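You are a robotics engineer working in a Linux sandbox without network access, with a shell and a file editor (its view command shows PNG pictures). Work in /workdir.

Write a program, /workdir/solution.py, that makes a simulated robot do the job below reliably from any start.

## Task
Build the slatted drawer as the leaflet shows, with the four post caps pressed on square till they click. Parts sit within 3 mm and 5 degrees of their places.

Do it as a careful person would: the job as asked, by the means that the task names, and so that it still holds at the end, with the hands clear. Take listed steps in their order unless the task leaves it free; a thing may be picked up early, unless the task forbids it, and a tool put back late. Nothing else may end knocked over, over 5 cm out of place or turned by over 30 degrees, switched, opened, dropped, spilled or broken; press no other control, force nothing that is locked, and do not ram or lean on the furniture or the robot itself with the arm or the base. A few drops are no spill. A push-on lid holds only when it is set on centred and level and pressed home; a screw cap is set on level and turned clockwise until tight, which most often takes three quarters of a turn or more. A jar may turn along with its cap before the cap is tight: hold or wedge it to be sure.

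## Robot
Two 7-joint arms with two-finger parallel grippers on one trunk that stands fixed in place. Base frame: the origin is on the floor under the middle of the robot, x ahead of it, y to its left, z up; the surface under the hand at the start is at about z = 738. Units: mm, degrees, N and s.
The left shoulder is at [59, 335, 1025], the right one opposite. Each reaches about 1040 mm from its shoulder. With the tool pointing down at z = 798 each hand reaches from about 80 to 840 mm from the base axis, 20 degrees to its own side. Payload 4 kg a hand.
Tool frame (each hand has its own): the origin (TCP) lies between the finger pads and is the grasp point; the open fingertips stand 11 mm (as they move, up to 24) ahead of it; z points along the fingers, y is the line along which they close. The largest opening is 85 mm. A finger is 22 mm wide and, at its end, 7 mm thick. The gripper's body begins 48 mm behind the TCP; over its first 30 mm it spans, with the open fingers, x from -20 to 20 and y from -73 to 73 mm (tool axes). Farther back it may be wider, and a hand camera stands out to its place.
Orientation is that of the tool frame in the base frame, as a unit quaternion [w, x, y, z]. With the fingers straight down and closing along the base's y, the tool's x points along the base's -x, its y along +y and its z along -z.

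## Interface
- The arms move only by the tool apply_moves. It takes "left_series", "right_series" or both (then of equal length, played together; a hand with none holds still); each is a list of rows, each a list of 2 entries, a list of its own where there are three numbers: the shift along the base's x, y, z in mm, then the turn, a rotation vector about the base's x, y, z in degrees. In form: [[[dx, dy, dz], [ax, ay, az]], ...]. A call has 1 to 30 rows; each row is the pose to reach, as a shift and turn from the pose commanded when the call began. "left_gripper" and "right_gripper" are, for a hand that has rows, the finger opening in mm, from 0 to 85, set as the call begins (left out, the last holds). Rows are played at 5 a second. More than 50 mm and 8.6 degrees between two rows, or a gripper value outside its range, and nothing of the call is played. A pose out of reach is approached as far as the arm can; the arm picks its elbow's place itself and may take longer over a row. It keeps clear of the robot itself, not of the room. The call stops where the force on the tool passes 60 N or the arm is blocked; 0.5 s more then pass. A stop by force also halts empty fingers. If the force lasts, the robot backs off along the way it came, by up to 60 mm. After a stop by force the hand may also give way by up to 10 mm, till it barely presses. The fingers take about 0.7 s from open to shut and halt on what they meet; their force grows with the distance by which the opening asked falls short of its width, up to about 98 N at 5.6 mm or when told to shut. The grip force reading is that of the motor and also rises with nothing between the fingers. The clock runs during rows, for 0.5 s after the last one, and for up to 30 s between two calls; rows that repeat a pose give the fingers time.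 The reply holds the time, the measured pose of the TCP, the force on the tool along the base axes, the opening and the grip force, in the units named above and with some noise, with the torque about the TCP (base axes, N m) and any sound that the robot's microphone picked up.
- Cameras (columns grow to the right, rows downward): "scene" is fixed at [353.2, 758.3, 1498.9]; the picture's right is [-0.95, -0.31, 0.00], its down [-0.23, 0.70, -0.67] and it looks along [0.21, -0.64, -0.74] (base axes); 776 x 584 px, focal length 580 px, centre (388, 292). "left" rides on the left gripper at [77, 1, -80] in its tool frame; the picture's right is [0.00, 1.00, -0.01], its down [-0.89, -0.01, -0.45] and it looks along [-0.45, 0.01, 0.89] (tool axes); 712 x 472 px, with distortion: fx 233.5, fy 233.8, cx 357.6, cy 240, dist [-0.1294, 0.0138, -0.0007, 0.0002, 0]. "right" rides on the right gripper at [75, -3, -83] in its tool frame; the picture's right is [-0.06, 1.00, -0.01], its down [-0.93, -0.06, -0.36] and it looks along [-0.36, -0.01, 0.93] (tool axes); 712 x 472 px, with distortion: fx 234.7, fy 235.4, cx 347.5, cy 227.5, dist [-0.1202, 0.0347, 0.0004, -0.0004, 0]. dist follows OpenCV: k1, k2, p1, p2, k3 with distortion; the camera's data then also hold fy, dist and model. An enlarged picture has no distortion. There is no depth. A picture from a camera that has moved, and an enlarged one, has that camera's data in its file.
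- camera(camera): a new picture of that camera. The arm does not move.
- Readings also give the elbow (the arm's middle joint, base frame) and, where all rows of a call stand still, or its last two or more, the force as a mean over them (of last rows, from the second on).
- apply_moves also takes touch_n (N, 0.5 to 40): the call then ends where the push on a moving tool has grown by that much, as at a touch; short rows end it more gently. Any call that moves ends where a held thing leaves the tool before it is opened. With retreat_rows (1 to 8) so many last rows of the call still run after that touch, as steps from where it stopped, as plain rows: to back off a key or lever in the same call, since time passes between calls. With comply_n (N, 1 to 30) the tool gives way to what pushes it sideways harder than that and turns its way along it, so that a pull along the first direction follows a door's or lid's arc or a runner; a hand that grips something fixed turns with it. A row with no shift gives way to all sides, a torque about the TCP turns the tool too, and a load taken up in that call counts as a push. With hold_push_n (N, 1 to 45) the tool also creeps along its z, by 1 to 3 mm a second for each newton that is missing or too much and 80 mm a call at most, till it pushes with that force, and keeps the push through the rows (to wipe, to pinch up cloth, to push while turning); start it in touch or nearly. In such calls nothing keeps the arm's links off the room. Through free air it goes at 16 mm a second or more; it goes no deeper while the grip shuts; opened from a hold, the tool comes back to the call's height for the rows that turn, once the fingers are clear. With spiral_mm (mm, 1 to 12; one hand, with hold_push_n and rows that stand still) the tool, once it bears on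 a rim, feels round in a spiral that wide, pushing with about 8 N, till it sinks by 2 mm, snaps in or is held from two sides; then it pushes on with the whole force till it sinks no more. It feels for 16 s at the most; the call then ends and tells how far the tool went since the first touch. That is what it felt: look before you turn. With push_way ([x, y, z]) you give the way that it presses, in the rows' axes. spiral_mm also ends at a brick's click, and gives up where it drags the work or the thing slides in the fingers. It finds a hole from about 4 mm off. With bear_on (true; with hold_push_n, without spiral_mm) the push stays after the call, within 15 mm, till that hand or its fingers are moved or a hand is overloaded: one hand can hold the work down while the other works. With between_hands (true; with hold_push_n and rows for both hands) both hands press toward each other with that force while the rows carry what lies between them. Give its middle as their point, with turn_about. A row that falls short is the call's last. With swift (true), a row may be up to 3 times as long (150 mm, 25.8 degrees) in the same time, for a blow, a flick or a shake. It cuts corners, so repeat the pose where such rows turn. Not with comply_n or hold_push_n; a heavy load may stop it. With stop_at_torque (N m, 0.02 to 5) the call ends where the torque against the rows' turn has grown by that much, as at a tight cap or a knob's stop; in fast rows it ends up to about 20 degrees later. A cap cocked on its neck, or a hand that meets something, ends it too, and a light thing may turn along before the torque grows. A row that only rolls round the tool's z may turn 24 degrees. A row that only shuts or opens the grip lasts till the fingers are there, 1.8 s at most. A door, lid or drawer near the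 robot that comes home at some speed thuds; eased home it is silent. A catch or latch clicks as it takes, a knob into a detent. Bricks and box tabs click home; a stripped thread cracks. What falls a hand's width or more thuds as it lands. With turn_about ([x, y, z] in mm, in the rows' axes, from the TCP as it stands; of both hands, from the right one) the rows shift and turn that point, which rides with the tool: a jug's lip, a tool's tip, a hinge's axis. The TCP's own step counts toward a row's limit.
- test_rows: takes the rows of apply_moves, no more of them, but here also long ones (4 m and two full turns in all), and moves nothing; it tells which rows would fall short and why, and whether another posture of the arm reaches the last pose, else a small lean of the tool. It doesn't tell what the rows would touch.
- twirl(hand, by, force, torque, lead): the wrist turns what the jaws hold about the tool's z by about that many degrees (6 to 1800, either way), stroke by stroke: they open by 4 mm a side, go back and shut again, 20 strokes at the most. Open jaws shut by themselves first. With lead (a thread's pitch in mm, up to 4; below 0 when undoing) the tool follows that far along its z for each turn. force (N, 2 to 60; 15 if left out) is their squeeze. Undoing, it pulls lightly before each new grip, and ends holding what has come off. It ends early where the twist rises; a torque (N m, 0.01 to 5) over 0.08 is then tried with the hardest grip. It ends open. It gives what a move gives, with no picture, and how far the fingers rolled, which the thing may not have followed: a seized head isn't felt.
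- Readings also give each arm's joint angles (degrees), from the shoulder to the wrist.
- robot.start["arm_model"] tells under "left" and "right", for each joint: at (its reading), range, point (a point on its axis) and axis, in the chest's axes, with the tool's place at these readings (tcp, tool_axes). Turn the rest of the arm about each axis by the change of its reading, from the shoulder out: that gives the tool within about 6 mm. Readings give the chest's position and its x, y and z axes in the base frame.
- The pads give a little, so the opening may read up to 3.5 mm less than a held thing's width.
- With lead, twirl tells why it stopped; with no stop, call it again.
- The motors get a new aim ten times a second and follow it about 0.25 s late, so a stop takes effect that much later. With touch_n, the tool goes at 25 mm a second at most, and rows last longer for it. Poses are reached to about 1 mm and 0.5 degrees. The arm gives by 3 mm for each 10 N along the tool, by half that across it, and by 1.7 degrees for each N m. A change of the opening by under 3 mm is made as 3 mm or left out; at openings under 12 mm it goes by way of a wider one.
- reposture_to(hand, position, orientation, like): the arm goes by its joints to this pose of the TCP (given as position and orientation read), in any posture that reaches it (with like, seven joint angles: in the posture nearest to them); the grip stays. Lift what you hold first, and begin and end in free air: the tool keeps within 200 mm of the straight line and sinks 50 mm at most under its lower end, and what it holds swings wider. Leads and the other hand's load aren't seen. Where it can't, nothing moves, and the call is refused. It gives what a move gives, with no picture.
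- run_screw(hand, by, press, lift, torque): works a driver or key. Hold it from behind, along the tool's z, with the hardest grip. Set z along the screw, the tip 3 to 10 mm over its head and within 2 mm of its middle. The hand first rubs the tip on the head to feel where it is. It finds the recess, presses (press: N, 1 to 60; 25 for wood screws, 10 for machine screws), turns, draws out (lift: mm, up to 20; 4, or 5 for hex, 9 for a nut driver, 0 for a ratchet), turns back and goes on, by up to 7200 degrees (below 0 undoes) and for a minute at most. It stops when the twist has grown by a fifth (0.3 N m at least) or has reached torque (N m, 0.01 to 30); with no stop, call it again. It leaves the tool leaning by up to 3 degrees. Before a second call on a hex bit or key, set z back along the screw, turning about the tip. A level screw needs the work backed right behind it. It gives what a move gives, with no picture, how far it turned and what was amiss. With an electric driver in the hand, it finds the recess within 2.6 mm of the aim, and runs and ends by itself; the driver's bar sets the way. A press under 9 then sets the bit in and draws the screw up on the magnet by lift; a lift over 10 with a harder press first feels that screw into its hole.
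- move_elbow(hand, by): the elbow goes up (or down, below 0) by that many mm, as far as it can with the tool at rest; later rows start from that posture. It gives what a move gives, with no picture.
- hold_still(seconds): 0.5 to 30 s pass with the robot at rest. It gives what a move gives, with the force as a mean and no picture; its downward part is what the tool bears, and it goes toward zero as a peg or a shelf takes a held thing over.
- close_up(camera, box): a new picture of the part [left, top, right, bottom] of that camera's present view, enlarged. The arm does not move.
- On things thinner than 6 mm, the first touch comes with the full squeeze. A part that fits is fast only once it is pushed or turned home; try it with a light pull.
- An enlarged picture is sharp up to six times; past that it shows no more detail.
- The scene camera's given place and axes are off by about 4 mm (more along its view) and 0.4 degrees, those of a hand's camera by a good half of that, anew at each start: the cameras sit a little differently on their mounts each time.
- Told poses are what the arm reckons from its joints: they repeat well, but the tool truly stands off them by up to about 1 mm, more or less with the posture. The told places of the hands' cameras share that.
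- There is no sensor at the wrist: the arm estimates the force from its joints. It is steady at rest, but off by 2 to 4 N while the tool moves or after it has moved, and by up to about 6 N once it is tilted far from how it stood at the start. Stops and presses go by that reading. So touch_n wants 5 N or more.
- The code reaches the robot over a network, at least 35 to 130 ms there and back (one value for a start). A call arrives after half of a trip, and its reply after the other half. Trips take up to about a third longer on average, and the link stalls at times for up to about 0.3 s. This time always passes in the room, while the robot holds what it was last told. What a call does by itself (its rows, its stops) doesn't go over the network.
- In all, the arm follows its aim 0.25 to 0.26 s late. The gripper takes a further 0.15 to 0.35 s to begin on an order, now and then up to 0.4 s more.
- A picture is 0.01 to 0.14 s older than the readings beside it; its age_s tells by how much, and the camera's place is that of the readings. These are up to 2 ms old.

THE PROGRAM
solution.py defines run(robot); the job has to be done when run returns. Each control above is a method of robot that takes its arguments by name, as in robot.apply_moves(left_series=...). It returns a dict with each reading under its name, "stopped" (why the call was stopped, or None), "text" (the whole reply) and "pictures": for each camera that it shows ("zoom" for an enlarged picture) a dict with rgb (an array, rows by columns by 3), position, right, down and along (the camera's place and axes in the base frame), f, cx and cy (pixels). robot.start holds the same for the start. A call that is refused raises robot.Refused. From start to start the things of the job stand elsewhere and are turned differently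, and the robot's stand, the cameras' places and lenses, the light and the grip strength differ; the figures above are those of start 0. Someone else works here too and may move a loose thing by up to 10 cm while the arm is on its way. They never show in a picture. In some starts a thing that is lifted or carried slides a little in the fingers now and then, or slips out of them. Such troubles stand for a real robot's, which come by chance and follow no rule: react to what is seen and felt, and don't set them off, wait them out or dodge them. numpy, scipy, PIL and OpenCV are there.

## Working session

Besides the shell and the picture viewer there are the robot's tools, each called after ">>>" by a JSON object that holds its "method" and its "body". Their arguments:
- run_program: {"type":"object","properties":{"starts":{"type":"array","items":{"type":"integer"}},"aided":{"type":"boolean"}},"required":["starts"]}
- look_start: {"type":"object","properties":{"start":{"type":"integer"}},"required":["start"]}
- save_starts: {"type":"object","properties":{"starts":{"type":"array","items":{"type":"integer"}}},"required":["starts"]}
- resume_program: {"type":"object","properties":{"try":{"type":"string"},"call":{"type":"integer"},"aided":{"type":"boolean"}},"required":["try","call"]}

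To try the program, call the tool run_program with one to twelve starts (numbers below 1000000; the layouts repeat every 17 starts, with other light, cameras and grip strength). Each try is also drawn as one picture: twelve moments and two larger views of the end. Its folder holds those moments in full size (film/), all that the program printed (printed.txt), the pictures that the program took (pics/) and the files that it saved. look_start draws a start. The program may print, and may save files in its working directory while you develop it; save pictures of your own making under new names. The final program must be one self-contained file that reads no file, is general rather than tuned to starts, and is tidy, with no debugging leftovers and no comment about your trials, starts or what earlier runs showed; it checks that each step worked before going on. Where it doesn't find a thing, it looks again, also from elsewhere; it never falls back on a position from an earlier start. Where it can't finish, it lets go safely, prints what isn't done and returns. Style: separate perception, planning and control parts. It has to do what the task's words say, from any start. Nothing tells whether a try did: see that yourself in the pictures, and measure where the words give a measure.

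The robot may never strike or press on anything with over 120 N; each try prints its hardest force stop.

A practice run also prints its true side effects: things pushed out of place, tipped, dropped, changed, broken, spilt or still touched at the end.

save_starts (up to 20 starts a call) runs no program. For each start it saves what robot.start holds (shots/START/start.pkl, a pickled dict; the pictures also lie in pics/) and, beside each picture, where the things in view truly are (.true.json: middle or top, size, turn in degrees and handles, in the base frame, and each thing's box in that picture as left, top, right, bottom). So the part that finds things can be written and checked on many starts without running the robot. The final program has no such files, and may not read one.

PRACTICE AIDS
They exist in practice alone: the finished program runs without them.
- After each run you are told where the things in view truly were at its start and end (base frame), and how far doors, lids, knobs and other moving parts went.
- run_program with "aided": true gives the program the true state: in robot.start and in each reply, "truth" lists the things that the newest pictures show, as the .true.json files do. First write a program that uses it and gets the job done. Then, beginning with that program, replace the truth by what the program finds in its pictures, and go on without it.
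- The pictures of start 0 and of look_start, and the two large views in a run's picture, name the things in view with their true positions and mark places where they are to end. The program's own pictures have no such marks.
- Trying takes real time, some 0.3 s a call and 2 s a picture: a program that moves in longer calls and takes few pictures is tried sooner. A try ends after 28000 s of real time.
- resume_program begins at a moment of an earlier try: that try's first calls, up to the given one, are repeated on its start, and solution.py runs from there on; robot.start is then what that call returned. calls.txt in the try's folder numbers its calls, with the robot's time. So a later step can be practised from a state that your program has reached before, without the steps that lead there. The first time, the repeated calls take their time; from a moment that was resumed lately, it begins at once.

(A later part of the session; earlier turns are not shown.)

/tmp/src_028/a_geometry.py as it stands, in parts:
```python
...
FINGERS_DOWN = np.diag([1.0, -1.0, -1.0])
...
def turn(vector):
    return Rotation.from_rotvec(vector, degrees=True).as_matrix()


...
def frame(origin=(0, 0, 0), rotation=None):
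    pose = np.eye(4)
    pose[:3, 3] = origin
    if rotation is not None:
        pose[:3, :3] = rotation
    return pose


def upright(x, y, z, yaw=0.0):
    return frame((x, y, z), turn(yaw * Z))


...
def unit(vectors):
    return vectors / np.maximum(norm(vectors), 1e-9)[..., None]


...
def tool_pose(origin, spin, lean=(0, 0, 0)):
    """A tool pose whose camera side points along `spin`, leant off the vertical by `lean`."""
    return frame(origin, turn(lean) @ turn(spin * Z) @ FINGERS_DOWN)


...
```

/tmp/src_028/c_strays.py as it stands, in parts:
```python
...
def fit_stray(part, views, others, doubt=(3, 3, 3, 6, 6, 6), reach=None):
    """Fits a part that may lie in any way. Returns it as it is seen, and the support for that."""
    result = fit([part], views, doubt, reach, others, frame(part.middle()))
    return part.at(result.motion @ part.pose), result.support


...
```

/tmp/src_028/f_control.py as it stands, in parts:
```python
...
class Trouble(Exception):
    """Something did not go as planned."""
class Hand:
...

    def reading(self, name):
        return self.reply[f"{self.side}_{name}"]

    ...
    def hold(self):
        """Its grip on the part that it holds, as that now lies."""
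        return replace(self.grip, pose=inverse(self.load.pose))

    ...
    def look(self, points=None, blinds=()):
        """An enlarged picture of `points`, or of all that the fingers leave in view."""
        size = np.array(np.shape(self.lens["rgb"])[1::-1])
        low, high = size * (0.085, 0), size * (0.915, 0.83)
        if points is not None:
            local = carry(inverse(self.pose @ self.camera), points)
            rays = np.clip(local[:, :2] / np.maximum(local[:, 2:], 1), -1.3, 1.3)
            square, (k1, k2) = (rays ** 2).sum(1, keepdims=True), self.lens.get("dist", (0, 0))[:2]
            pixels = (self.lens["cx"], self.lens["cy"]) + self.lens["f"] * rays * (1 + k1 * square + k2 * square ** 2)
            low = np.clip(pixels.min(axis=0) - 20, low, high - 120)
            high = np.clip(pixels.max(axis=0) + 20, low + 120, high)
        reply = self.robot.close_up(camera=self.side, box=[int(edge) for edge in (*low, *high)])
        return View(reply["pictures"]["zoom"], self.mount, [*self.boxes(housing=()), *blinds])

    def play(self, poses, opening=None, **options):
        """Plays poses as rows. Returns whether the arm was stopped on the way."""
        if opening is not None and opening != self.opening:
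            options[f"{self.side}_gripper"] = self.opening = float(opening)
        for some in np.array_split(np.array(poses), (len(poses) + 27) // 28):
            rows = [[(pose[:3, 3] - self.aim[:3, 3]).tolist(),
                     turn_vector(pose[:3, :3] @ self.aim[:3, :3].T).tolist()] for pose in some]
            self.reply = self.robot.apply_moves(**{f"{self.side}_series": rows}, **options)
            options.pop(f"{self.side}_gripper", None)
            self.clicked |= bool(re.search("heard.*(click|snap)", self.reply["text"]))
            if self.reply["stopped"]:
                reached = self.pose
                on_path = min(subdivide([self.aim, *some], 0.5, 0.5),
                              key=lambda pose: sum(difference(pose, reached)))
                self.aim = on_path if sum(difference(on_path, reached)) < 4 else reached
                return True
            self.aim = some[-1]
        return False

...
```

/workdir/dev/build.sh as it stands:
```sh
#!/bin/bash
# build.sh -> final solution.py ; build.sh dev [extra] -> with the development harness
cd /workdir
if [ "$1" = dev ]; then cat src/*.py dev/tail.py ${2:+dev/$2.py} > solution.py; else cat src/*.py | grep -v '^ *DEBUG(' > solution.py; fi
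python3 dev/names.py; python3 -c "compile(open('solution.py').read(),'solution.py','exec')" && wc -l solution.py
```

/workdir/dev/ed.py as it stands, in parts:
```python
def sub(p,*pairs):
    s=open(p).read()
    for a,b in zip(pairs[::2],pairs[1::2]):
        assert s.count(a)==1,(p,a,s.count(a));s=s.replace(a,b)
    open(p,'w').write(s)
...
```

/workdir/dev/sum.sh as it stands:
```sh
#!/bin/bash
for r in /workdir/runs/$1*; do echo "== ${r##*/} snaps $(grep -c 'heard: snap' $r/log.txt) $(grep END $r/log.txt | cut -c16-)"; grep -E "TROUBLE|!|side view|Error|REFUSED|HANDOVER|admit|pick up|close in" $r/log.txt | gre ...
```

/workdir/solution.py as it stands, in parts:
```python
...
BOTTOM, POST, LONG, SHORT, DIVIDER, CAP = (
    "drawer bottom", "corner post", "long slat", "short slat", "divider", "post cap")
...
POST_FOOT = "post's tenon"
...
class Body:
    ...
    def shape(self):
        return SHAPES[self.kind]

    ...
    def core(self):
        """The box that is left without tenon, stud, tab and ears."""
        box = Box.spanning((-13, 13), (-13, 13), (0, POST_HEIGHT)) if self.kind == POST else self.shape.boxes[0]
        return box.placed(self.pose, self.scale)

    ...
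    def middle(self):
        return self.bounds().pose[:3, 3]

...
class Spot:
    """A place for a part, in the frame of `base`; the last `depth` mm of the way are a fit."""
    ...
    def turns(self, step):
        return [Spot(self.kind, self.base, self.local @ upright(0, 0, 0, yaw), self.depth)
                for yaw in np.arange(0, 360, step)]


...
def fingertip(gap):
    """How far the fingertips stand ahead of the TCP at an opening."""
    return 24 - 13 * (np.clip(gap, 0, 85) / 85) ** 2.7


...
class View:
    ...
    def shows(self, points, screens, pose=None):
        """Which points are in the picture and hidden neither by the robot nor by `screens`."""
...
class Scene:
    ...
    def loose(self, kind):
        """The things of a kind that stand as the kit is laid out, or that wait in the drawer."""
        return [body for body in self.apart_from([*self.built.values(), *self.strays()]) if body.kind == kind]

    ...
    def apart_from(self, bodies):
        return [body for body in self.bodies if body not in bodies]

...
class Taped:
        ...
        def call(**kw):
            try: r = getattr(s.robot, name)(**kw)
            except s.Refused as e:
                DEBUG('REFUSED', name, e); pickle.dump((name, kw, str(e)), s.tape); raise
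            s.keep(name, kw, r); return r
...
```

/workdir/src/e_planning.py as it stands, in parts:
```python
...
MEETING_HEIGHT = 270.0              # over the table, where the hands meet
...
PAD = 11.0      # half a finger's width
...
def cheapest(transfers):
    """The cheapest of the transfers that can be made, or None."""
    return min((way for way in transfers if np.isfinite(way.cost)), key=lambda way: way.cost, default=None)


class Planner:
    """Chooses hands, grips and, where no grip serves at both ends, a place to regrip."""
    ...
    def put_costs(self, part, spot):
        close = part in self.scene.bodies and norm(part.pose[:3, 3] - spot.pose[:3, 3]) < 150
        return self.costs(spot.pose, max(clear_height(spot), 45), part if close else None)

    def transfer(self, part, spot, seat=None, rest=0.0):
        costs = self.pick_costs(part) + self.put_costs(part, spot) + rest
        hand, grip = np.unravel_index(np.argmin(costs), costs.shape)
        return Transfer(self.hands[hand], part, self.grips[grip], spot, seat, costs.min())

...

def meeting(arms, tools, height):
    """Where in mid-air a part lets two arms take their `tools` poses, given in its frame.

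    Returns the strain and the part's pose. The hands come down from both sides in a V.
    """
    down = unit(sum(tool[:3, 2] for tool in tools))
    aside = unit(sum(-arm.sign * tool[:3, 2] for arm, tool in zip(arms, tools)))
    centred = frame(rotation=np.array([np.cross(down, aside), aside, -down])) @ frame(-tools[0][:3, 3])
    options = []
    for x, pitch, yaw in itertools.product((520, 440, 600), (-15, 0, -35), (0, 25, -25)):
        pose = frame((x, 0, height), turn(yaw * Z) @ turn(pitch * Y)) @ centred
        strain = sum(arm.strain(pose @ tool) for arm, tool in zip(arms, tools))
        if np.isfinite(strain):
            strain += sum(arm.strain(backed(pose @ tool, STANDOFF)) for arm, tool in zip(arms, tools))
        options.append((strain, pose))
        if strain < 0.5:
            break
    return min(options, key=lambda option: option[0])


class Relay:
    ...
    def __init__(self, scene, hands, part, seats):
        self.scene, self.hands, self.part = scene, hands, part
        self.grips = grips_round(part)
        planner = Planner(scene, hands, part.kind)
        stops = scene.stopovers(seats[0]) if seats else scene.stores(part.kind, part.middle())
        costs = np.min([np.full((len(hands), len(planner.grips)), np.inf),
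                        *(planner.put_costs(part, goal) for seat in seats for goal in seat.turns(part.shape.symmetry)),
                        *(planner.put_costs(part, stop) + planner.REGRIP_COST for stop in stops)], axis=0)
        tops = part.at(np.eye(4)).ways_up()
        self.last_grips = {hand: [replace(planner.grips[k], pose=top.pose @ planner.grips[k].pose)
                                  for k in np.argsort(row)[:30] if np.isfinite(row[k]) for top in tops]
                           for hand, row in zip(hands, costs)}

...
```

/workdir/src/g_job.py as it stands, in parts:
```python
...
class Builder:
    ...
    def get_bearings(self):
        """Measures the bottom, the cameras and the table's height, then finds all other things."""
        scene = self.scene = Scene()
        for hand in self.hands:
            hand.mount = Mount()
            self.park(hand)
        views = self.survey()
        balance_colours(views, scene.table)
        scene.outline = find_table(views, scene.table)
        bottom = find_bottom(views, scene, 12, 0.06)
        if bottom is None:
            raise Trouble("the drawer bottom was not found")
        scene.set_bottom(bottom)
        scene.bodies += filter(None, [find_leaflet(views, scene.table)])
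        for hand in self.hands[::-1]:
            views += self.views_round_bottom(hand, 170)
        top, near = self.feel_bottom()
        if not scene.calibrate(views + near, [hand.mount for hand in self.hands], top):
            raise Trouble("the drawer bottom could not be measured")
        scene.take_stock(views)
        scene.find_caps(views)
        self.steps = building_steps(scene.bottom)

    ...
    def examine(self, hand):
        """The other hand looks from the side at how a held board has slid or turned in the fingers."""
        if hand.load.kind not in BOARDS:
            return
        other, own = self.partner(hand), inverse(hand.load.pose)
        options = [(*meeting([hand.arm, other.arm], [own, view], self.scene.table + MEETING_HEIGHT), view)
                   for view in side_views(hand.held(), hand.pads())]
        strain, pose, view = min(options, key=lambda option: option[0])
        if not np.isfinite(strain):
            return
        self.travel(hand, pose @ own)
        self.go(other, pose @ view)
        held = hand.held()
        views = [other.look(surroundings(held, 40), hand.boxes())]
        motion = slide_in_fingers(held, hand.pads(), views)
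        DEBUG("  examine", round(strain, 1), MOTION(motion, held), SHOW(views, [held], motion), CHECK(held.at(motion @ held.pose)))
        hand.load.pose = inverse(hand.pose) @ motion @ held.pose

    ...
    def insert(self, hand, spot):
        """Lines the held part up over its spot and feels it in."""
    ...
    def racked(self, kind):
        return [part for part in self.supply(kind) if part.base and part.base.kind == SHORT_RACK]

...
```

>>> {"method": "run_program", "body": {"starts": [300,301,302,303,304,305,306,307,308,309], "aided": true}}

```text
start 300: the program ran to its end; ended at 961 s after 471 calls; force stops 0; side effects: none; picture: runs/036_start300/film.png
truly, at the start (base frame, mm): drawer bottom middle [535.0, 277.0, 757.0], turned 4.0 degrees; corner post middle [704.0, 62.0, 810.0], turned -116.0 degrees; corner post middle [682.0, 7.0, 810.0], turned 67.0 degrees; corner post middle [660.0, -47.0, 810.0], turned -22.0 degrees; corner post middle [638.0, -101.0, 810.0], turned 68.0 degrees; long slat middle [287.0, 513.0, 782.0], turned 88.0 degrees; long slat middle [321.0, 511.0, 782.0], turned 88.0 degrees; long slat middle [356.0, 510.0, 782.0], turned 88.0 degrees; long slat middle [390.0, 509.0, 782.0], turned 88.0 degrees; short slat middle [534.0, 452.0, 782.0], turned 106.0 degrees; short slat middle [567.0, 462.0, 782.0], turned 106.0 degrees; short slat middle [600.0, 471.0, 782.0], turned 106.0 degrees; short slat middle [633.0, 480.0, 782.0], turned 106.0 degrees; divider middle [665.0, 490.0, 807.0], turned 106.0 degrees; post cap middle [360.0, 83.0, 755.0], turned 159.0 degrees; post cap middle [415.0, -148.0, 755.0], turned 89.0 degrees
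truly, at the end (base frame, mm): drawer bottom middle [536.0, 277.0, 757.0], turned 3.0 degrees; corner post middle [648.0, 353.0, 808.0], turned -177.0 degrees; corner post middle [655.0, 212.0, 808.0], turned 93.0 degrees; corner post middle [416.0, 342.0, 808.0], turned -87.0 degrees; corner post middle [424.0, 201.0, 808.0], turned 2.0 degrees; long slat middle [539.0, 206.0, 834.0], turned 3.0 degrees; long slat middle [533.0, 348.0, 834.0], turned 3.0 degrees; long slat middle [540.0, 206.0, 788.0], turned 3.0 degrees; long slat middle [533.0, 348.0, 788.0], turned 3.0 degrees; short slat middle [420.0, 271.0, 788.0], turned 93.0 degrees; short slat middle [652.0, 282.0, 788.0], turned 93.0 degrees; short slat middle [420.0, 272.0, 834.0], turned 93.0 degrees; short slat middle [652.0, 282.0, 834.0], turned 93.0 degrees; divider middle [536.0, 277.0, 797.0], turned 93.0 degrees; post cap middle [424.0, 201.0, 864.0], turned -177.0 degrees; post cap middle [416.0, 342.0, 864.0], turned -177.0 degrees
The drawer is built, and all four caps have clicked.

start 301: the program ran to its end; ended at 922 s after 448 calls; force stops 0; side effects: none; picture: runs/036_start301/film.png
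truly, at the start (base frame, mm): drawer bottom middle [448.0, 116.0, 750.0], turned -5.0 degrees; corner post middle [532.0, -189.0, 801.0], turned -10.0 degrees; corner post middle [522.0, -245.0, 801.0], turned -100.0 degrees; corner post middle [512.0, -300.0, 801.0], turned -106.0 degrees; corner post middle [502.0, -355.0, 801.0], turned 83.0 degrees; long slat middle [426.0, 353.0, 774.0], turned 115.0 degrees; long slat middle [455.0, 367.0, 774.0], turned 115.0 degrees; long slat middle [485.0, 381.0, 774.0], turned 115.0 degrees; long slat middle [515.0, 395.0, 774.0], turned 115.0 degrees; short slat middle [613.0, 349.0, 774.0], turned 105.0 degrees; short slat middle [645.0, 357.0, 774.0], turned 105.0 degrees; short slat middle [677.0, 366.0, 774.0], turned 105.0 degrees; short slat middle [708.0, 374.0, 774.0], turned 105.0 degrees; divider middle [740.0, 383.0, 799.0], turned 105.0 degrees; post cap middle [512.0, -436.0, 748.0], turned -17.0 degrees; post cap middle [403.0, -69.0, 748.0], turned -146.0 degrees
truly, at the end (base frame, mm): drawer bottom middle [448.0, 118.0, 750.0], turned -5.0 degrees; corner post middle [554.0, 41.0, 800.0], turned 86.0 degrees; corner post middle [566.0, 177.0, 800.0], turned 175.0 degrees; corner post middle [343.0, 195.0, 800.0], turned -95.0 degrees; corner post middle [331.0, 59.0, 800.0], turned -5.0 degrees; long slat middle [443.0, 50.0, 824.0], turned 175.0 degrees; long slat middle [454.0, 186.0, 780.0], turned 175.0 degrees; long slat middle [443.0, 50.0, 780.0], turned 175.0 degrees; long slat middle [454.0, 186.0, 824.0], turned 175.0 degrees; short slat middle [560.0, 108.0, 780.0], turned -95.0 degrees; short slat middle [337.0, 127.0, 780.0], turned -95.0 degrees; short slat middle [560.0, 109.0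, 824.0], turned -95.0 degrees; short slat middle [337.0, 128.0, 824.0], turned -95.0 degrees; divider middle [449.0, 118.0, 789.0], turned -95.0 degrees; post cap middle [554.0, 41.0, 853.0], turned 86.0 degrees; post cap middle [343.0, 195.0, 853.0], turned -5.0 degrees
The drawer is built, and all four caps have clicked.

start 302: the program ran to its end; ended at 938 s after 480 calls; force stops 0; side effects: none; picture: runs/036_start302/film.png
truly, at the start (base frame, mm): drawer bottom middle [593.0, -23.0, 758.0], turned 71.0 degrees; corner post middle [566.0, -225.0, 809.0], turned -28.0 degrees; corner post middle [544.0, -276.0, 809.0], turned 160.0 degrees; corner post middle [522.0, -326.0, 809.0], turned -20.0 degrees; corner post middle [500.0, -377.0, 809.0], turned 155.0 degrees; long slat middle [507.0, 300.0, 782.0], turned 78.0 degrees; long slat middle [539.0, 293.0, 782.0], turned -101.0 degrees; long slat middle [570.0, 287.0, 782.0], turned 78.0 degrees; long slat middle [602.0, 280.0, 782.0], turned 78.0 degrees; short slat middle [732.0, 251.0, 782.0], turned -101.0 degrees; short slat middle [764.0, 245.0, 782.0], turned 79.0 degrees; short slat middle [795.0, 239.0, 782.0], turned 79.0 degrees; short slat middle [827.0, 232.0, 782.0], turned 79.0 degrees; divider middle [859.0, 226.0, 806.0], turned 79.0 degrees; post cap middle [658.0, -217.0, 756.0], turned -154.0 degrees; post cap middle [487.0, -449.0, 756.0], turned -122.0 degrees
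truly, at the end (base frame, mm): drawer bottom middle [515.0, -11.0, 758.0], turned 71.0 degrees; corner post middle [416.0, -93.0, 807.0], turned -19.0 degrees; corner post middle [614.0, 70.0, 807.0], turned 161.0 degrees; corner post middle [488.0, 114.0, 807.0], turned -109.0 degrees; corner post middle [542.0, -137.0, 807.0], turned 71.0 degrees; long slat middle [578.0, -34.0, 788.0], turned 71.0 degrees; long slat middle [452.0, 11.0, 831.0], turned -109.0 degrees; long slat middle [578.0, -34.0, 831.0], turned 71.0 degrees; long slat middle [452.0, 11.0, 788.0], turned 71.0 degrees; short slat middle [551.0, 92.0, 788.0], turned 161.0 degrees; short slat middle [479.0, -115.0, 788.0], turned -19.0 degrees; short slat middle [551.0, 92.0, 831.0], turned -19.0 degrees; short slat middle [479.0, -115.0, 831.0], turned -19.0 degrees; divider middle [515.0, -11.0, 796.0], turned 161.0 degrees; post cap middle [416.0, -93.0, 859.0], turned -109.0 degrees; post cap middle [542.0, -137.0, 859.0], turned -109.0 degrees
The drawer is built, and all four caps have clicked.

start 303: the program ran to its end; ended at 848 s after 412 calls; force stops 0; side effects: none; picture: runs/036_start303/film.png
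truly, at the start (base frame, mm): drawer bottom middle [553.0, 96.0, 740.0], turned -108.0 degrees; corner post middle [598.0, -159.0, 789.0], turned 137.0 degrees; corner post middle [566.0, -202.0, 789.0], turned -127.0 degrees; corner post middle [534.0, -245.0, 789.0], turned 138.0 degrees; corner post middle [502.0, -289.0, 789.0], turned -36.0 degrees; long slat middle [347.0, 338.0, 763.0], turned 104.0 degrees; long slat middle [378.0, 345.0, 763.0], turned 104.0 degrees; long slat middle [408.0, 353.0, 763.0], turned 104.0 degrees; long slat middle [439.0, 361.0, 763.0], turned 104.0 degrees; short slat middle [543.0, 326.0, 763.0], turned -80.0 degrees; short slat middle [574.0, 331.0, 763.0], turned 100.0 degrees; short slat middle [605.0, 336.0, 763.0], turned -80.0 degrees; short slat middle [636.0, 342.0, 763.0], turned 100.0 degrees; divider middle [670.0, 331.0, 787.0], turned 101.0 degrees; post cap middle [388.0, 154.0, 738.0], turned -131.0 degrees; post cap middle [416.0, -326.0, 738.0], turned 125.0 degrees
truly, at the end (base frame, mm): drawer bottom middle [553.0, 97.0, 740.0], turned -108.0 degrees; corner post middle [649.0, 178.0, 787.0], turned 162.0 degrees; corner post middle [525.0, 219.0, 787.0], turned -108.0 degrees; corner post middle [582.0, -25.0, 787.0], turned 72.0 degrees; corner post middle [458.0, 15.0, 787.0], turned -19.0 degrees; long slat middle [492.0, 118.0, 811.0], turned 72.0 degrees; long slat middle [616.0, 76.0, 811.0], turned 72.0 degrees; long slat middle [491.0, 117.0, 769.0], turned 72.0 degrees; long slat middle [615.0, 76.0, 769.0], turned 72.0 degrees; short slat middle [519.0, -5.0, 769.0], turned -18.0 degrees; short slat middle [587.0, 198.0, 769.0], turned 162.0 degrees; short slat middle [588.0, 198.0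, 811.0], turned -18.0 degrees; short slat middle [520.0, -5.0, 811.0], turned 162.0 degrees; divider middle [553.0, 97.0, 777.0], turned 162.0 degrees; post cap middle [582.0, -25.0, 839.0], turned 71.0 degrees; post cap middle [458.0, 15.0, 839.0], turned 72.0 degrees
The drawer is built, and all four caps have clicked.

start 304: the program ran to its end; ended at 1136 s after 543 calls; force stops 0; side effects: none; picture: runs/036_start304/film.png
truly, at the start (base frame, mm): drawer bottom middle [596.0, -92.0, 745.0], turned -2.0 degrees; corner post middle [555.0, -307.0, 801.0], turned -93.0 degrees; corner post middle [552.0, -368.0, 801.0], turned -93.0 degrees; corner post middle [549.0, -429.0, 801.0], turned -3.0 degrees; corner post middle [546.0, -491.0, 801.0], turned 90.0 degrees; long slat middle [504.0, 216.0, 772.0], turned 66.0 degrees; long slat middle [537.0, 201.0, 772.0], turned 66.0 degrees; long slat middle [570.0, 187.0, 772.0], turned 66.0 degrees; long slat middle [603.0, 173.0, 772.0], turned 66.0 degrees; short slat middle [645.0, 107.0, 772.0], turned 82.0 degrees; short slat middle [680.0, 101.0, 772.0], turned 82.0 degrees; short slat middle [716.0, 96.0, 772.0], turned 82.0 degrees; short slat middle [751.0, 91.0, 772.0], turned 82.0 degrees; divider middle [787.0, 86.0, 799.0], turned 82.0 degrees; post cap middle [736.0, -411.0, 743.0], turned -162.0 degrees; post cap middle [544.0, -573.0, 743.0], turned 56.0 degrees
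truly, at the end (base frame, mm): drawer bottom middle [599.0, -91.0, 745.0], turned -2.0 degrees; corner post middle [724.0, -22.0, 799.0], turned 177.0 degrees; corner post middle [718.0, -170.0, 799.0], turned 88.0 degrees; corner post middle [475.0, -160.0, 799.0], turned -2.0 degrees; corner post middle [480.0, -12.0, 799.0], turned -91.0 degrees; long slat middle [597.0, -165.0, 778.0], turned -2.0 degrees; long slat middle [603.0, -17.0, 778.0], turned 178.0 degrees; long slat middle [602.0, -16.0, 826.0], turned 178.0 degrees; long slat middle [596.0, -165.0, 826.0], turned 178.0 degrees; short slat middle [721.0, -95.0, 778.0], turned 88.0 degrees; short slat middle [478.0, -87.0, 778.0], turned 88.0 degrees; short slat middle [478.0, -86.0, 826.0], turned 88.0 degrees; short slat middle [721.0, -96.0, 826.0], turned 88.0 degrees; divider middle [599.0, -91.0, 788.0], turned -92.0 degrees; post cap middle [718.0, -170.0, 858.0], turned -2.0 degrees; post cap middle [724.0, -22.0, 858.0], turned -2.0 degrees
The drawer is built, and all four caps have clicked.

start 305: the program ran to its end; ended at 919 s after 442 calls; force stops 0; side effects: none; picture: runs/036_start305/film.png
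truly, at the start (base frame, mm): drawer bottom middle [526.0, 36.0, 752.0], turned -95.0 degrees; corner post middle [545.0, -175.0, 808.0], turned -14.0 degrees; corner post middle [527.0, -234.0, 808.0], turned -112.0 degrees; corner post middle [510.0, -293.0, 808.0], turned -112.0 degrees; corner post middle [492.0, -352.0, 808.0], turned 159.0 degrees; long slat middle [409.0, 344.0, 779.0], turned 86.0 degrees; long slat middle [445.0, 342.0, 779.0], turned 86.0 degrees; long slat middle [481.0, 340.0, 779.0], turned 86.0 degrees; long slat middle [517.0, 338.0, 779.0], turned 86.0 degrees; short slat middle [570.0, 287.0, 779.0], turned 83.0 degrees; short slat middle [605.0, 283.0, 779.0], turned 83.0 degrees; short slat middle [641.0, 278.0, 779.0], turned 83.0 degrees; short slat middle [677.0, 274.0, 779.0], turned 83.0 degrees; divider middle [712.0, 270.0, 806.0], turned 83.0 degrees; post cap middle [328.0, -95.0, 750.0], turned -98.0 degrees; post cap middle [322.0, 26.0, 750.0], turned 57.0 degrees
truly, at the end (base frame, mm): drawer bottom middle [526.0, 35.0, 752.0], turned -96.0 degrees; corner post middle [613.0, 148.0, 806.0], turned 174.0 degrees; corner post middle [466.0, 165.0, 806.0], turned -97.0 degrees; corner post middle [439.0, -78.0, 806.0], turned -6.0 degrees; corner post middle [586.0, -93.0, 806.0], turned 84.0 degrees; long slat middle [600.0, 28.0, 833.0], turned 84.0 degrees; long slat middle [452.0, 44.0, 785.0], turned 84.0 degrees; long slat middle [452.0, 44.0, 833.0], turned 84.0 degrees; long slat middle [600.0, 27.0, 785.0], turned 84.0 degrees; short slat middle [540.0, 157.0, 785.0], turned 173.0 degrees; short slat middle [513.0, -86.0, 785.0], turned 174.0 degrees; short slat middle [513.0, -86.0, 833.0], turned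 174.0 degrees; short slat middle [539.0, 157.0, 833.0], turned 174.0 degrees; divider middle [526.0, 36.0, 795.0], turned 174.0 degrees; post cap middle [613.0, 148.0, 865.0], turned -97.0 degrees; post cap middle [586.0, -93.0, 865.0], turned 84.0 degrees
The drawer is built, and all four caps have clicked.

start 306: the program ran to its end; ended at 867 s after 422 calls; force stops 0; side effects: none; picture: runs/036_start306/film.png
truly, at the start (base frame, mm): drawer bottom middle [531.0, 40.0, 747.0], turned -85.0 degrees; corner post middle [680.0, -174.0, 798.0], turned 140.0 degrees; corner post middle [645.0, -216.0, 798.0], turned 44.0 degrees; corner post middle [610.0, -258.0, 798.0], turned -40.0 degrees; corner post middle [575.0, -300.0, 798.0], turned -42.0 degrees; long slat middle [432.0, 406.0, 771.0], turned 74.0 degrees; long slat middle [463.0, 397.0, 771.0], turned 74.0 degrees; long slat middle [494.0, 389.0, 771.0], turned 74.0 degrees; long slat middle [525.0, 380.0, 771.0], turned 74.0 degrees; short slat middle [694.0, 316.0, 771.0], turned 71.0 degrees; short slat middle [725.0, 305.0, 771.0], turned 71.0 degrees; short slat middle [755.0, 294.0, 771.0], turned 71.0 degrees; short slat middle [785.0, 284.0, 771.0], turned 71.0 degrees; divider middle [816.0, 273.0, 795.0], turned 71.0 degrees; post cap middle [564.0, -158.0, 745.0], turned -4.0 degrees; post cap middle [326.0, -105.0, 745.0], turned 94.0 degrees
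truly, at the end (base frame, mm): drawer bottom middle [531.0, 39.0, 747.0], turned -84.0 degrees; corner post middle [586.0, 154.0, 796.0], turned -173.0 degrees; corner post middle [609.0, -63.0, 796.0], turned 96.0 degrees; corner post middle [476.0, -77.0, 796.0], turned 6.0 degrees; corner post middle [454.0, 140.0, 796.0], turned -84.0 degrees; long slat middle [597.0, 46.0, 820.0], turned -84.0 degrees; long slat middle [597.0, 45.0, 777.0], turned -84.0 degrees; long slat middle [465.0, 32.0, 777.0], turned -84.0 degrees; long slat middle [465.0, 32.0, 820.0], turned -84.0 degrees; short slat middle [519.0, 147.0, 777.0], turned 6.0 degrees; short slat middle [542.0, -70.0, 777.0], turned -174.0 degrees; short slat middle [542.0, -70.0, 820.0], turned -174.0 degrees; short slat middle [520.0, 148.0, 820.0], turned -174.0 degrees; divider middle [531.0, 39.0, 785.0], turned -174.0 degrees; post cap middle [609.0, -63.0, 848.0], turned 96.0 degrees; post cap middle [454.0, 140.0, 848.0], turned -174.0 degrees
The drawer is built, and all four caps have clicked.

start 307: the program ran to its end; ended at 849 s after 409 calls; force stops 0; side effects: none; picture: runs/036_start307/film.png
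truly, at the start (base frame, mm): drawer bottom middle [581.0, 166.0, 746.0], turned -70.0 degrees; corner post middle [488.0, 8.0, 796.0], turned 11.0 degrees; corner post middle [498.0, -46.0, 796.0], turned -164.0 degrees; corner post middle [508.0, -99.0, 796.0], turned 7.0 degrees; corner post middle [518.0, -153.0, 796.0], turned 106.0 degrees; long slat middle [382.0, 415.0, 769.0], turned 104.0 degrees; long slat middle [413.0, 423.0, 769.0], turned 104.0 degrees; long slat middle [444.0, 431.0, 769.0], turned 104.0 degrees; long slat middle [475.0, 439.0, 769.0], turned -76.0 degrees; short slat middle [598.0, 427.0, 769.0], turned 96.0 degrees; short slat middle [630.0, 430.0, 769.0], turned 96.0 degrees; short slat middle [661.0, 433.0, 769.0], turned 96.0 degrees; short slat middle [693.0, 437.0, 769.0], turned 96.0 degrees; divider middle [726.0, 426.0, 793.0], turned 96.0 degrees; post cap middle [423.0, 184.0, 744.0], turned -98.0 degrees; post cap middle [607.0, -162.0, 744.0], turned 22.0 degrees
truly, at the end (base frame, mm): drawer bottom middle [582.0, 163.0, 746.0], turned -70.0 degrees; corner post middle [557.0, 39.0, 794.0], turned 20.0 degrees; corner post middle [484.0, 243.0, 794.0], turned -71.0 degrees; corner post middle [681.0, 84.0, 794.0], turned 110.0 degrees; corner post middle [607.0, 287.0, 794.0], turned -160.0 degrees; long slat middle [644.0, 186.0, 817.0], turned 110.0 degrees; long slat middle [520.0, 141.0, 817.0], turned 110.0 degrees; long slat middle [520.0, 141.0, 775.0], turned 110.0 degrees; long slat middle [644.0, 186.0, 775.0], turned -70.0 degrees; short slat middle [619.0, 61.0, 775.0], turned -160.0 degrees; short slat middle [545.0, 265.0, 775.0], turned -160.0 degrees; short slat middle [619.0, 61.0, 817.0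], turned -160.0 degrees; short slat middle [546.0, 265.0, 817.0], turned -160.0 degrees; divider middle [582.0, 163.0, 784.0], turned -160.0 degrees; post cap middle [484.0, 243.0, 846.0], turned -70.0 degrees; post cap middle [557.0, 39.0, 846.0], turned 20.0 degrees
The drawer is built, and all four caps have clicked.

start 308: the program ran to its end; ended at 882 s after 420 calls; force stops 0; side effects: none; picture: runs/036_start308/film.png
truly, at the start (base frame, mm): drawer bottom middle [443.0, 229.0, 745.0], turned -73.0 degrees; corner post middle [592.0, 51.0, 802.0], turned 178.0 degrees; corner post middle [594.0, -11.0, 802.0], turned 6.0 degrees; corner post middle [597.0, -73.0, 802.0], turned 2.0 degrees; corner post middle [599.0, -135.0, 802.0], turned 92.0 degrees; long slat middle [313.0, 510.0, 772.0], turned 89.0 degrees; long slat middle [350.0, 510.0, 772.0], turned 89.0 degrees; long slat middle [386.0, 509.0, 772.0], turned 89.0 degrees; long slat middle [422.0, 509.0, 772.0], turned 89.0 degrees; short slat middle [542.0, 537.0, 772.0], turned -47.0 degrees; short slat middle [568.0, 562.0, 772.0], turned 134.0 degrees; short slat middle [594.0, 588.0, 772.0], turned 134.0 degrees; short slat middle [621.0, 613.0, 772.0], turned 134.0 degrees; divider middle [647.0, 638.0, 799.0], turned 134.0 degrees; post cap middle [660.0, 174.0, 742.0], turned 105.0 degrees; post cap middle [747.0, -44.0, 742.0], turned -153.0 degrees
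truly, at the end (base frame, mm): drawer bottom middle [443.0, 230.0, 745.0], turned -73.0 degrees; corner post middle [551.0, 134.0, 800.0], turned 107.0 degrees; corner post middle [478.0, 370.0, 800.0], turned -163.0 degrees; corner post middle [334.0, 325.0, 800.0], turned -73.0 degrees; corner post middle [408.0, 90.0, 800.0], turned 17.0 degrees; long slat middle [371.0, 207.0, 827.0], turned -73.0 degrees; long slat middle [515.0, 251.0, 827.0], turned -73.0 degrees; long slat middle [515.0, 252.0, 778.0], turned -73.0 degrees; long slat middle [371.0, 207.0, 778.0], turned -73.0 degrees; short slat middle [480.0, 112.0, 778.0], turned 17.0 degrees; short slat middle [406.0, 348.0, 778.0], turned -163.0 degrees; short slat middle [407.0, 348.0, 827.0], turned -163.0 degrees; short slat middle [479.0, 112.0, 827.0], turned -163.0 degrees; divider middle [443.0, 230.0, 788.0], turned -163.0 degrees; post cap middle [551.0, 134.0, 859.0], turned 107.0 degrees; post cap middle [334.0, 325.0, 859.0], turned -73.0 degrees
The drawer is built, and all four caps have clicked.

start 309: the program ran to its end; ended at 884 s after 413 calls; force stops 0; side effects: none; picture: runs/036_start309/film.png
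truly, at the start (base frame, mm): drawer bottom middle [597.0, 38.0, 756.0], turned 5.0 degrees; corner post middle [621.0, -107.0, 810.0], turned 10.0 degrees; corner post middle [626.0, -166.0, 810.0], turned -86.0 degrees; corner post middle [630.0, -224.0, 810.0], turned -170.0 degrees; corner post middle [635.0, -283.0, 810.0], turned 9.0 degrees; long slat middle [414.0, 276.0, 782.0], turned 95.0 degrees; long slat middle [449.0, 279.0, 782.0], turned 95.0 degrees; long slat middle [483.0, 281.0, 782.0], turned 95.0 degrees; long slat middle [517.0, 284.0, 782.0], turned 95.0 degrees; short slat middle [587.0, 333.0, 782.0], turned 89.0 degrees; short slat middle [622.0, 332.0, 782.0], turned 88.0 degrees; short slat middle [656.0, 331.0, 782.0], turned 88.0 degrees; short slat middle [690.0, 329.0, 782.0], turned 88.0 degrees; divider middle [725.0, 328.0, 807.0], turned 88.0 degrees; post cap middle [515.0, -159.0, 754.0], turned 58.0 degrees; post cap middle [769.0, -247.0, 754.0], turned 49.0 degrees
truly, at the end (base frame, mm): drawer bottom middle [600.0, 35.0, 756.0], turned 5.0 degrees; corner post middle [722.0, -26.0, 808.0], turned 95.0 degrees; corner post middle [710.0, 116.0, 808.0], turned -175.0 degrees; corner post middle [489.0, -45.0, 808.0], turned 4.0 degrees; corner post middle [478.0, 96.0, 808.0], turned -85.0 degrees; long slat middle [606.0, -36.0, 833.0], turned 5.0 degrees; long slat middle [594.0, 106.0, 833.0], turned 5.0 degrees; long slat middle [606.0, -36.0, 788.0], turned 5.0 degrees; long slat middle [595.0, 106.0, 788.0], turned 5.0 degrees; short slat middle [716.0, 45.0, 788.0], turned 95.0 degrees; short slat middle [483.0, 25.0, 788.0], turned 95.0 degrees; short slat middle [484.0, 25.0, 833.0], turned 95.0 degrees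; short slat middle [716.0, 45.0, 833.0], turned 95.0 degrees; divider middle [600.0, 35.0, 797.0], turned 95.0 degrees; post cap middle [710.0, 116.0, 864.0], turned -85.0 degrees; post cap middle [722.0, -26.0, 864.0], turned 5.0 degrees
The drawer is built, and all four caps have clicked.
```

```bash
cd /workdir && dev/sum.sh 036
```

```text
== 036_start300 snaps 4 cpu 68 n=15 worst shift 1.9 corner post yaw 1 corner post tilt 0 corner post
388  802.9    ! apply_moves heard: thud / stopped in row 11 (left hand): the held thing left the tool
389  804.3 TROUBLE a post cap slipped out of the left hand
433  877.9   admit post cap 0.94 0 err(0.6 0.4 -0.3, 0.5 tilt 0)
== 036_start301 snaps 4 cpu 61 n=15 worst shift 1.8 corner post yaw 1 corner post tilt 0 corner post
 64  129.6    ! apply_moves stopped in row 4 (left hand): the held thing left the tool
 65  130.8 TROUBLE a corner post slipped out of the left hand
== 036_start302 snaps 4 cpu 67 n=15 worst shift 1.6 corner post yaw 0 corner post tilt 0 corner post
 66  130.0 TROUBLE the drawer bottom is not where it was seen
== 036_start303 snaps 4 cpu 61 n=15 worst shift 2.3 short slat yaw 1 corner post tilt 0 corner post
== 036_start304 snaps 4 cpu 106 n=15 worst shift 2.2 corner post yaw 1 corner post tilt 0 corner post
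223  483.4    ! apply_moves heard: thud / stopped in row 5 (left hand): the held thing left the tool
224  484.7 TROUBLE a divider slipped out of the left hand
268  560.4   admit divider 0.96 180 err(-0.2 0.6 -0.6, 0.1 tilt 180)
268  560.4   pick up divider left 1.1 legs 1 width 8 lean 0 96
273  577.6   close in divider 0.96 [0.3 0.1 -0.0 | 0.6 -0.3 0.3] err(-0.6 0.0 0.6, 0.1 tilt 180) err(-0.5 -0.3 0.5, -0.1 tilt 180) 
280  592.8   side view 0.98 [-0.4 -0.3 -0.5 | 0.1 0.6 -0.0]
280  592.8 HANDOVER divider left [ 600.   -2. 1005.] 170
286  606.2   close in divider 0.94 [-0.3 0.0 -0.4 | 0.5 -0.0 0.2] err(0.6 -0.1 0.4, -0.2 tilt 95) err(0.3 -0.4 0.0, 2.5 tilt 95) 
295  626.1   side view 0.96 [0.2 -0.5 0.0 | 0.0 -0.4 0.1]
467  990.2    ! apply_moves heard: thud / stopped in row 9 (right hand): the held thing left the tool
468  991.5 TROUBLE a post cap slipped out of the right hand
511 1062.8   admit post cap 0.94 0 at(657 -291 743, -93)
== 036_start305 snaps 4 cpu 56 n=15 worst shift 2.7 corner post yaw 1 corner post tilt 0 corner post
172  358.5   side view 0.97 [0.5 0.7 5.4 | -0.2 -0.0 -1.6]
258  546.5   side view 0.99 [-0.5 0.1 8.7 | 0.1 0.3 -0.1]
== 036_start306 snaps 4 cpu 54 n=15 worst shift 1.8 corner post yaw 1 corner post tilt 0 corner post
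== 036_start307 snaps 4 cpu 67 n=15 worst shift 2.0 corner post yaw 1 corner post tilt 0 corner post
171  351.4   side view 0.97 [-0.6 0.6 -0.3 | -0.0 -0.2 -0.4]
== 036_start308 snaps 4 cpu 49 n=15 worst shift 1.6 corner post yaw 0 corner post tilt 0 corner post
== 036_start309 snaps 4 cpu 62 n=15 worst shift 1.8 corner post yaw 1 corner post tilt 0 corner post
195  413.3   side view 0.99 [0.1 0.9 -0.5 | -0.0 0.2 -0.5]
```

```bash
cd /workdir && cp -r src /tmp/src_036 && cat src/a_geometry.py && dev/build.sh && awk 'length>110' solution.py | wc -l && awk 'length>116 {print FILENAME":"FNR": "$0}' solution.py; cat dev/names.py; python3 -m pyflakes solution.py 2>&1 | head -3
```

```text
"""Builds the slatted drawer: four posts, two rings of slats, the divider and four caps.

Sections: geometry, models, perception, planning, control, and the job itself.
Lengths are in mm, angles in degrees, forces in N; poses are 4x4 matrices in the base frame.
"""
import itertools
import re
from collections import Counter
from contextlib import suppress
from copy import copy
from dataclasses import dataclass, field, replace
from functools import cache

import cv2
import numpy as np
from scipy.optimize import linear_sum_assignment
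from scipy.spatial.transform import Rotation

# ======================================================================================
# Geometry
# ======================================================================================

X, Y, Z = np.eye(3)
FINGERS_DOWN = np.diag([1.0, -1.0, -1.0])
CORNER_SIGNS = np.array(list(itertools.product((-1, 1), repeat=3)))


def turn(vector):
    return Rotation.from_rotvec(vector, degrees=True).as_matrix()


def turn_vector(rotation):
    return Rotation.from_matrix(rotation).as_rotvec(degrees=True)


def frame(origin=(0, 0, 0), rotation=None):
    pose = np.eye(4)
    pose[:3, 3] = origin
    if rotation is not None:
        pose[:3, :3] = rotation
    return pose


def upright(x, y, z, yaw=0.0):
    return frame((x, y, z), turn(yaw * Z))


def inverse(pose):
    return frame(-pose[:3, :3].T @ pose[:3, 3], pose[:3, :3].T)


def carry(pose, points):
    return np.asarray(points) @ pose[:3, :3].T + pose[:3, 3]


def shifted(pose, shift):
    return frame(pose[:3, 3] + shift, pose[:3, :3])


def raised(pose, height):
    return shifted(pose, height * Z)


def backed(tool, distance):
    return tool @ frame(-distance * Z)


def norm(vectors):
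    return np.linalg.norm(vectors, axis=-1)


def unit(vectors):
    return vectors / np.maximum(norm(vectors), 1e-9)[..., None]


def wrap(angle, period=360.0):
    return (angle + period / 2) % period - period / 2


def heading(vector):
    return np.degrees(np.arctan2(vector[1], vector[0]))


def yaw_of(pose):
    return heading(pose[:3, 0])


def angle_between(a, b):
    return np.degrees(np.arctan2(norm(np.cross(a, b)), np.dot(a, b)))


def difference(a, b):
    """Distance and angle between two poses."""
    return norm(a[:3, 3] - b[:3, 3]), norm(turn_vector(a[:3, :3] @ b[:3, :3].T))


def blend(a, b, share):
    """The pose that lies `share` of the way from `a` to `b`."""
    return frame(a[:3, 3] + share * (b[:3, 3] - a[:3, 3]),
                 turn(share * turn_vector(b[:3, :3] @ a[:3, :3].T)) @ a[:3, :3])


def subdivide(poses, shift, angle):
    """The same path in steps of at most `shift` and `angle`."""
    path = [poses[0]]
    for a, b in zip(poses, poses[1:]):
        count = max(1, int(np.ceil(max(np.divide(difference(a, b), (shift, angle))))))
        path += [blend(a, b, (k + 1) / count) for k in range(count)]
    return path


def lean_and_spin(rotation):
    """Splits a tool orientation into a lean off the vertical (a rotation vector) and a spin."""
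    lean = unit(np.cross(-Z, rotation[:, 2])) * angle_between(-Z, rotation[:, 2])
    return lean, heading(turn(-lean) @ rotation[:, 0])


def tool_pose(origin, spin, lean=(0, 0, 0)):
    """A tool pose whose camera side points along `spin`, leant off the vertical by `lean`."""
    return frame(origin, turn(lean) @ turn(spin * Z) @ FINGERS_DOWN)


@dataclass
class Box:
    pose: np.ndarray
    half: np.ndarray

    @staticmethod
    def spanning(xs, ys, zs):
        limits = np.array([xs, ys, zs], float)
        return Box(frame(limits.mean(axis=1)), np.ptp(limits, axis=1) / 2)

    def placed(self, pose, scale=1.0):
        return Box(pose @ frame(self.pose[:3, 3] * scale, self.pose[:3, :3]), self.half * scale)

    def local(self, points):
        return (points - self.pose[:3, 3]) @ self.pose[:3, :3]

    def distance(self, points):
        """Signed distance of points from the box's surface."""
        beyond = np.abs(self.local(points)) - self.half
        return norm(np.maximum(beyond, 0)) + np.minimum(beyond.max(axis=-1), 0)

    def hides(self, eye, points, margin=0.0):
        """Which of the sight lines from `eye` to `points` pass through the box."""
        start = self.local(eye)
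        way = self.local(points) - start + 1e-9
        low, high = (-self.half - margin - start) / way, (self.half + margin - start) / way
        enter, leave = np.minimum(low, high).max(axis=-1), np.maximum(low, high).min(axis=-1)
        return (enter < leave) & (enter < 1) & (leave > 0)

    def corners(self):
        return carry(self.pose, CORNER_SIGNS * self.half)

    def outline(self, spacing):
        """Points along the box's twelve edges."""
        ticks = [np.linspace(-h, h, int(np.ceil(2 * h / spacing)) + 1) for h in self.half]
        grid = np.stack(np.meshgrid(*ticks), axis=-1).reshape(-1, 3)
        return carry(self.pose, grid[np.isclose(np.abs(grid), self.half).sum(axis=1) >= 2])
2608 solution.py
32
solution.py:1073:             poses.append(frame(line.mean(axis=0) + (4 * slide - sign * half[axis]) * way + rotation @ half, rotation))
solution.py:1114:         feet = [fit_stray(replace(way, kind=POST_FOOT), views, [way, *others], (0.5, 0.5, 0.5, 0, 0, 0)) for way in ways]
solution.py:1131:             if facing * unit(view.pose[:3, 3] - cap.middle()) @ cap.pose[:3, 2] > 0.38 and view.shows(face, []).all():
solution.py:1624:             pose = (core.pose @ frame(offset * axes[along] + inward * z, np.column_stack([np.cross(y, z), y, z]) @ lean)
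solution.py:1775:                         *(planner.put_costs(part, goal) for seat in seats for goal in seat.turns(part.shape.symmetry)),
solution.py:1787:             strain, pose = meeting([giver.arm, taker.arm], [hold.pose, grip.pose], self.scene.table + MEETING_HEIGHT)
solution.py:1973:             pixels = (self.lens["cx"], self.lens["cy"]) + self.lens["f"] * rays * (1 + k1 * square + k2 * square ** 2)
solution.py:2145:         spots = [bottom.pose @ upright(-35 * np.cos(np.radians(spin)), 0, fingertip(0), spin) @ frame(rotation=FINGERS_DOWN)
solution.py:2363:         seen, support = fit_stray(part, views, self.scene.apart_from([part]), (3, 3, 3, 2, 2, 2), (8, 8, 8, 0, 0, 0))
solution.py:2435:         way = cheapest(Planner(scene, self.hands, part.kind).transfer(part, Spot(part.kind, None, motions[-1] @ part.pose, 0))
solution.py:2479:         return sorted(self.scene.loose(kind), key=lambda part: (part.base is not self.scene.bottom, part.pose[0, 3]))
# undefined globals / attributes never defined / unused definitions
import ast,builtins,symtable,re,sys,glob
src=''.join(open(f).read() for f in sorted(glob.glob('/workdir/src/*.py')))
final='\n'.join(l for l in src.split('\n') if not re.match(r' *DEBUG\(',l))
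top=symtable.symtable(final,'s','exec');known={s.get_name() for s in top.get_symbols() if s.is_assigned() or s.is_imported() or s.is_namespace()}|set(dir(builtins))
def walk(t):
    for s in t.get_symbols():
        if s.is_global() and s.is_referenced() and s.get_name() not in known|{'self'}: print('UNDEFINED',s.get_name(),'in',t.get_name())
    for c in t.get_children(): walk(c)
walk(top)
tree=ast.parse(final)
defs={n.name for n in ast.walk(tree) if isinstance(n,(ast.FunctionDef,ast.ClassDef))}|{n.attr for n in ast.walk(tree) if isinstance(n,ast.Attribute) and isinstance(n.ctx,ast.Store)}|{n.id for n in ast.walk(tree) if isinstance(n,ast.Name) and isinstance(n.ctx,ast.Store)}
for n in ast.walk(tree):
    if isinstance(n,ast.Attribute) and n.attr not in defs and ast.unparse(n.value).split('.')[-1] in ('self','scene','hand','other','planner','arm','part','giver','taker','grip','way','spot','seat'): print('NO ATTRIBUTE',ast.unparse(n))
used={n.attr for n in ast.walk(tree) if isinstance(n,ast.Attribute) and isinstance(n.ctx,ast.Load)}|{n.id for n in ast.walk(tree) if isinstance(n,ast.Name) and isinstance(n.ctx,ast.Load)}
un=sorted(defs-used-{'run','_','__init__'})
if un: print('unused',un)
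python3.13: No module named pyflakes
```

```bash
cd /workdir && python3 - <<'E'
import sys,re; sys.path.insert(0,'dev')
from ed import sub
sub('src/a_geometry.py','''Sections: geometry, models, perception, planning, control, and the job itself.
''','''The hands' cameras survey the table, and edge models of the parts are fitted to their pictures.
Each part is looked at closely, gripped, lined up over its seat, felt in and checked. After any
trouble the table is surveyed anew, fallen parts are picked up, and the work goes on.

Sections: geometry, models, perception, planning, control, and the job itself.
''')
sub('src/c_strays.py','''            poses.append(frame(line.mean(axis=0) + (4 * slide - sign * half[axis]) * way + rotation @ half, rotation))
''','''            corner = line.mean(axis=0) + (4 * slide - sign * half[axis]) * way
            poses.append(frame(corner + rotation @ half, rotation))
''','''        feet = [fit_stray(replace(way, kind=POST_FOOT), views, [way, *others], (0.5, 0.5, 0.5, 0, 0, 0)) for way in ways]
''','''        feet = [fit_stray(replace(way, kind=POST_FOOT), views, [way, *others], (0.5, 0.5, 0.5, 0, 0, 0))
                for way in ways]
''','''            if facing * unit(view.pose[:3, 3] - cap.middle()) @ cap.pose[:3, 2] > 0.38 and view.shows(face, []).all():
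''','''            squareness = facing * unit(view.pose[:3, 3] - cap.middle()) @ cap.pose[:3, 2]
            if squareness > 0.38 and view.shows(face, []).all():
''')
sub('src/e_planning.py','''            pose = (core.pose @ frame(offset * axes[along] + inward * z, np.column_stack([np.cross(y, z), y, z]) @ lean)
                    @ frame((PAD - fingertip(width)) * Z))
''','''            pads = frame(offset * axes[along] + inward * z, np.column_stack([np.cross(y, z), y, z]) @ lean)
            pose = core.pose @ pads @ frame((PAD - fingertip(width)) * Z)
''','''        costs = np.min([np.full((len(hands), len(planner.grips)), np.inf),
                        *(planner.put_costs(part, goal) for seat in seats for goal in seat.turns(part.shape.symmetry)),
''','''        goals = [goal for seat in seats for goal in seat.turns(part.shape.symmetry)]
        costs = np.min([np.full((len(hands), len(planner.grips)), np.inf),
                        *(planner.put_costs(part, goal) for goal in goals),
''','''            strain, pose = meeting([giver.arm, taker.arm], [hold.pose, grip.pose], self.scene.table + MEETING_HEIGHT)
''','''            strain, pose = meeting([giver.arm, taker.arm], [hold.pose, grip.pose], self.scene.table)
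''','def meeting(arms, tools, height):','def meeting(arms, tools, table):','frame((x, 0, height), turn(yaw','frame((x, 0, table + MEETING_HEIGHT), turn(yaw')
sub('src/f_control.py','''            pixels = (self.lens["cx"], self.lens["cy"]) + self.lens["f"] * rays * (1 + k1 * square + k2 * square ** 2)
''','''            bent = rays * (1 + k1 * square + k2 * square ** 2)
            pixels = (self.lens["cx"], self.lens["cy"]) + self.lens["f"] * bent
''','''        reply = self.robot.close_up(camera''','''        reply = self.call(self.robot.close_up, camera''','''self.robot.apply_moves(**{f''','''self.call(self.robot.apply_moves, **{f''','''    def reading(self, name):
''','''    def call(self, control, **arguments):
        try:
            return control(**arguments)
        except self.robot.Refused as refusal:
            raise Trouble(f"the robot refused a call: {refusal}") from refusal

    def reading(self, name):
''','''            options[f"{self.side}_gripper"] = self.opening = float(opening)
''','''            options[f"{self.side}_gripper"] = float(opening)
''','''            options.pop(f"{self.side}_gripper", None)
''','''            self.opening = options.pop(f"{self.side}_gripper", self.opening)
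''')
sub('src/g_job.py','''        spots = [bottom.pose @ upright(-35 * np.cos(np.radians(spin)), 0, fingertip(0), spin) @ frame(rotation=FINGERS_DOWN)
                 for spin in (0, 180)]
''','''        spots = [bottom.pose @ tool_pose((x, 0, fingertip(0)), spin) for x, spin in ((-35, 0), (35, 180))]
''','''[own, view], self.scene.table + MEETING_HEIGHT)''','''[own, view], self.scene.table)''',
'''        seen, support = fit_stray(part, views, self.scene.apart_from([part]), (3, 3, 3, 2, 2, 2), (8, 8, 8, 0, 0, 0))
''','''        others = self.scene.apart_from([part])
        seen, support = fit_stray(part, views, others, (3, 3, 3, 2, 2, 2), (8, 8, 8, 0, 0, 0))
''','''        way = cheapest(Planner(scene, self.hands, part.kind).transfer(part, Spot(part.kind, None, motions[-1] @ part.pose, 0))
                       for part in self.racked(SHORT)[:1] or self.racked(DIVIDER))
''','''        ends = {part: Spot(part.kind, None, motions[-1] @ part.pose, 0)
                for part in self.racked(SHORT)[:1] or self.racked(DIVIDER)}
        way = cheapest(Planner(scene, self.hands, part.kind).transfer(part, end) for part, end in ends.items())
''','''        return sorted(self.scene.loose(kind), key=lambda part: (part.base is not self.scene.bottom, part.pose[0, 3]))
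''','''        scene = self.scene
        return sorted(scene.loose(kind), key=lambda part: (part.base is not scene.bottom, part.pose[0, 3]))
''')
E
dev/build.sh; awk 'length>116' solution.py | wc -l; grep -n -i -E "start [0-9]|trial|debug|truth|pickle|open\(" solution.py; grep -n "#" solution.py | grep -v "# ==\|# --" | cut -c1-170 | wc -l; cat dev/x5.py; dev/build.sh dev x5
```

```text
2625 solution.py
0
1845:def ways_into_the_open(scene, arms, part):
1880:    ways = ways_into_the_open(scene, [hand.arm for hand in hands], part)
44

# experiment: lets some parts fall on their way, to exercise the recovery
_x = dict(n=Counter(), rng=None, armed=False); _pick = Builder.pick; _follow = Hand.follow
def pick(self, hand, part, grip):
    _pick(self, hand, part, grip)
    if _x['rng'] is None:
        rng = _x['rng'] = np.random.default_rng(int(self.scene.scale * 1e7))
        _x['plan'] = {k: rng.integers(KIT[k]) for k in rng.choice([POST, LONG, SHORT, DIVIDER, CAP], 3, replace=False)}; DEBUG('PLAN', _x['plan'])
    _x['armed'] = _x['plan'].get(part.kind) == _x['n'][part.kind]; _x['n'][part.kind] += 1
def follow(self, poses, opening=None):
    if _x['armed'] and self.load and len(poses) > 3:
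        _x['armed'] = False; route = pace([self.aim, *poses]); k = _x['rng'].integers(2, max(3, len(route) - 3)); kind = self.load.kind
        self.play(route[:k]); self.load = None
        self.play(route[k:k + 3], min(85, self.grip.opening + 12)); self.set_fingers(0)
        raise Trouble('INDUCED fall of a %s at %d/%d' % (kind, k, len(route)))
    _follow(self, poses, opening)
Builder.pick = pick; Hand.follow = follow
2747 solution.py
```

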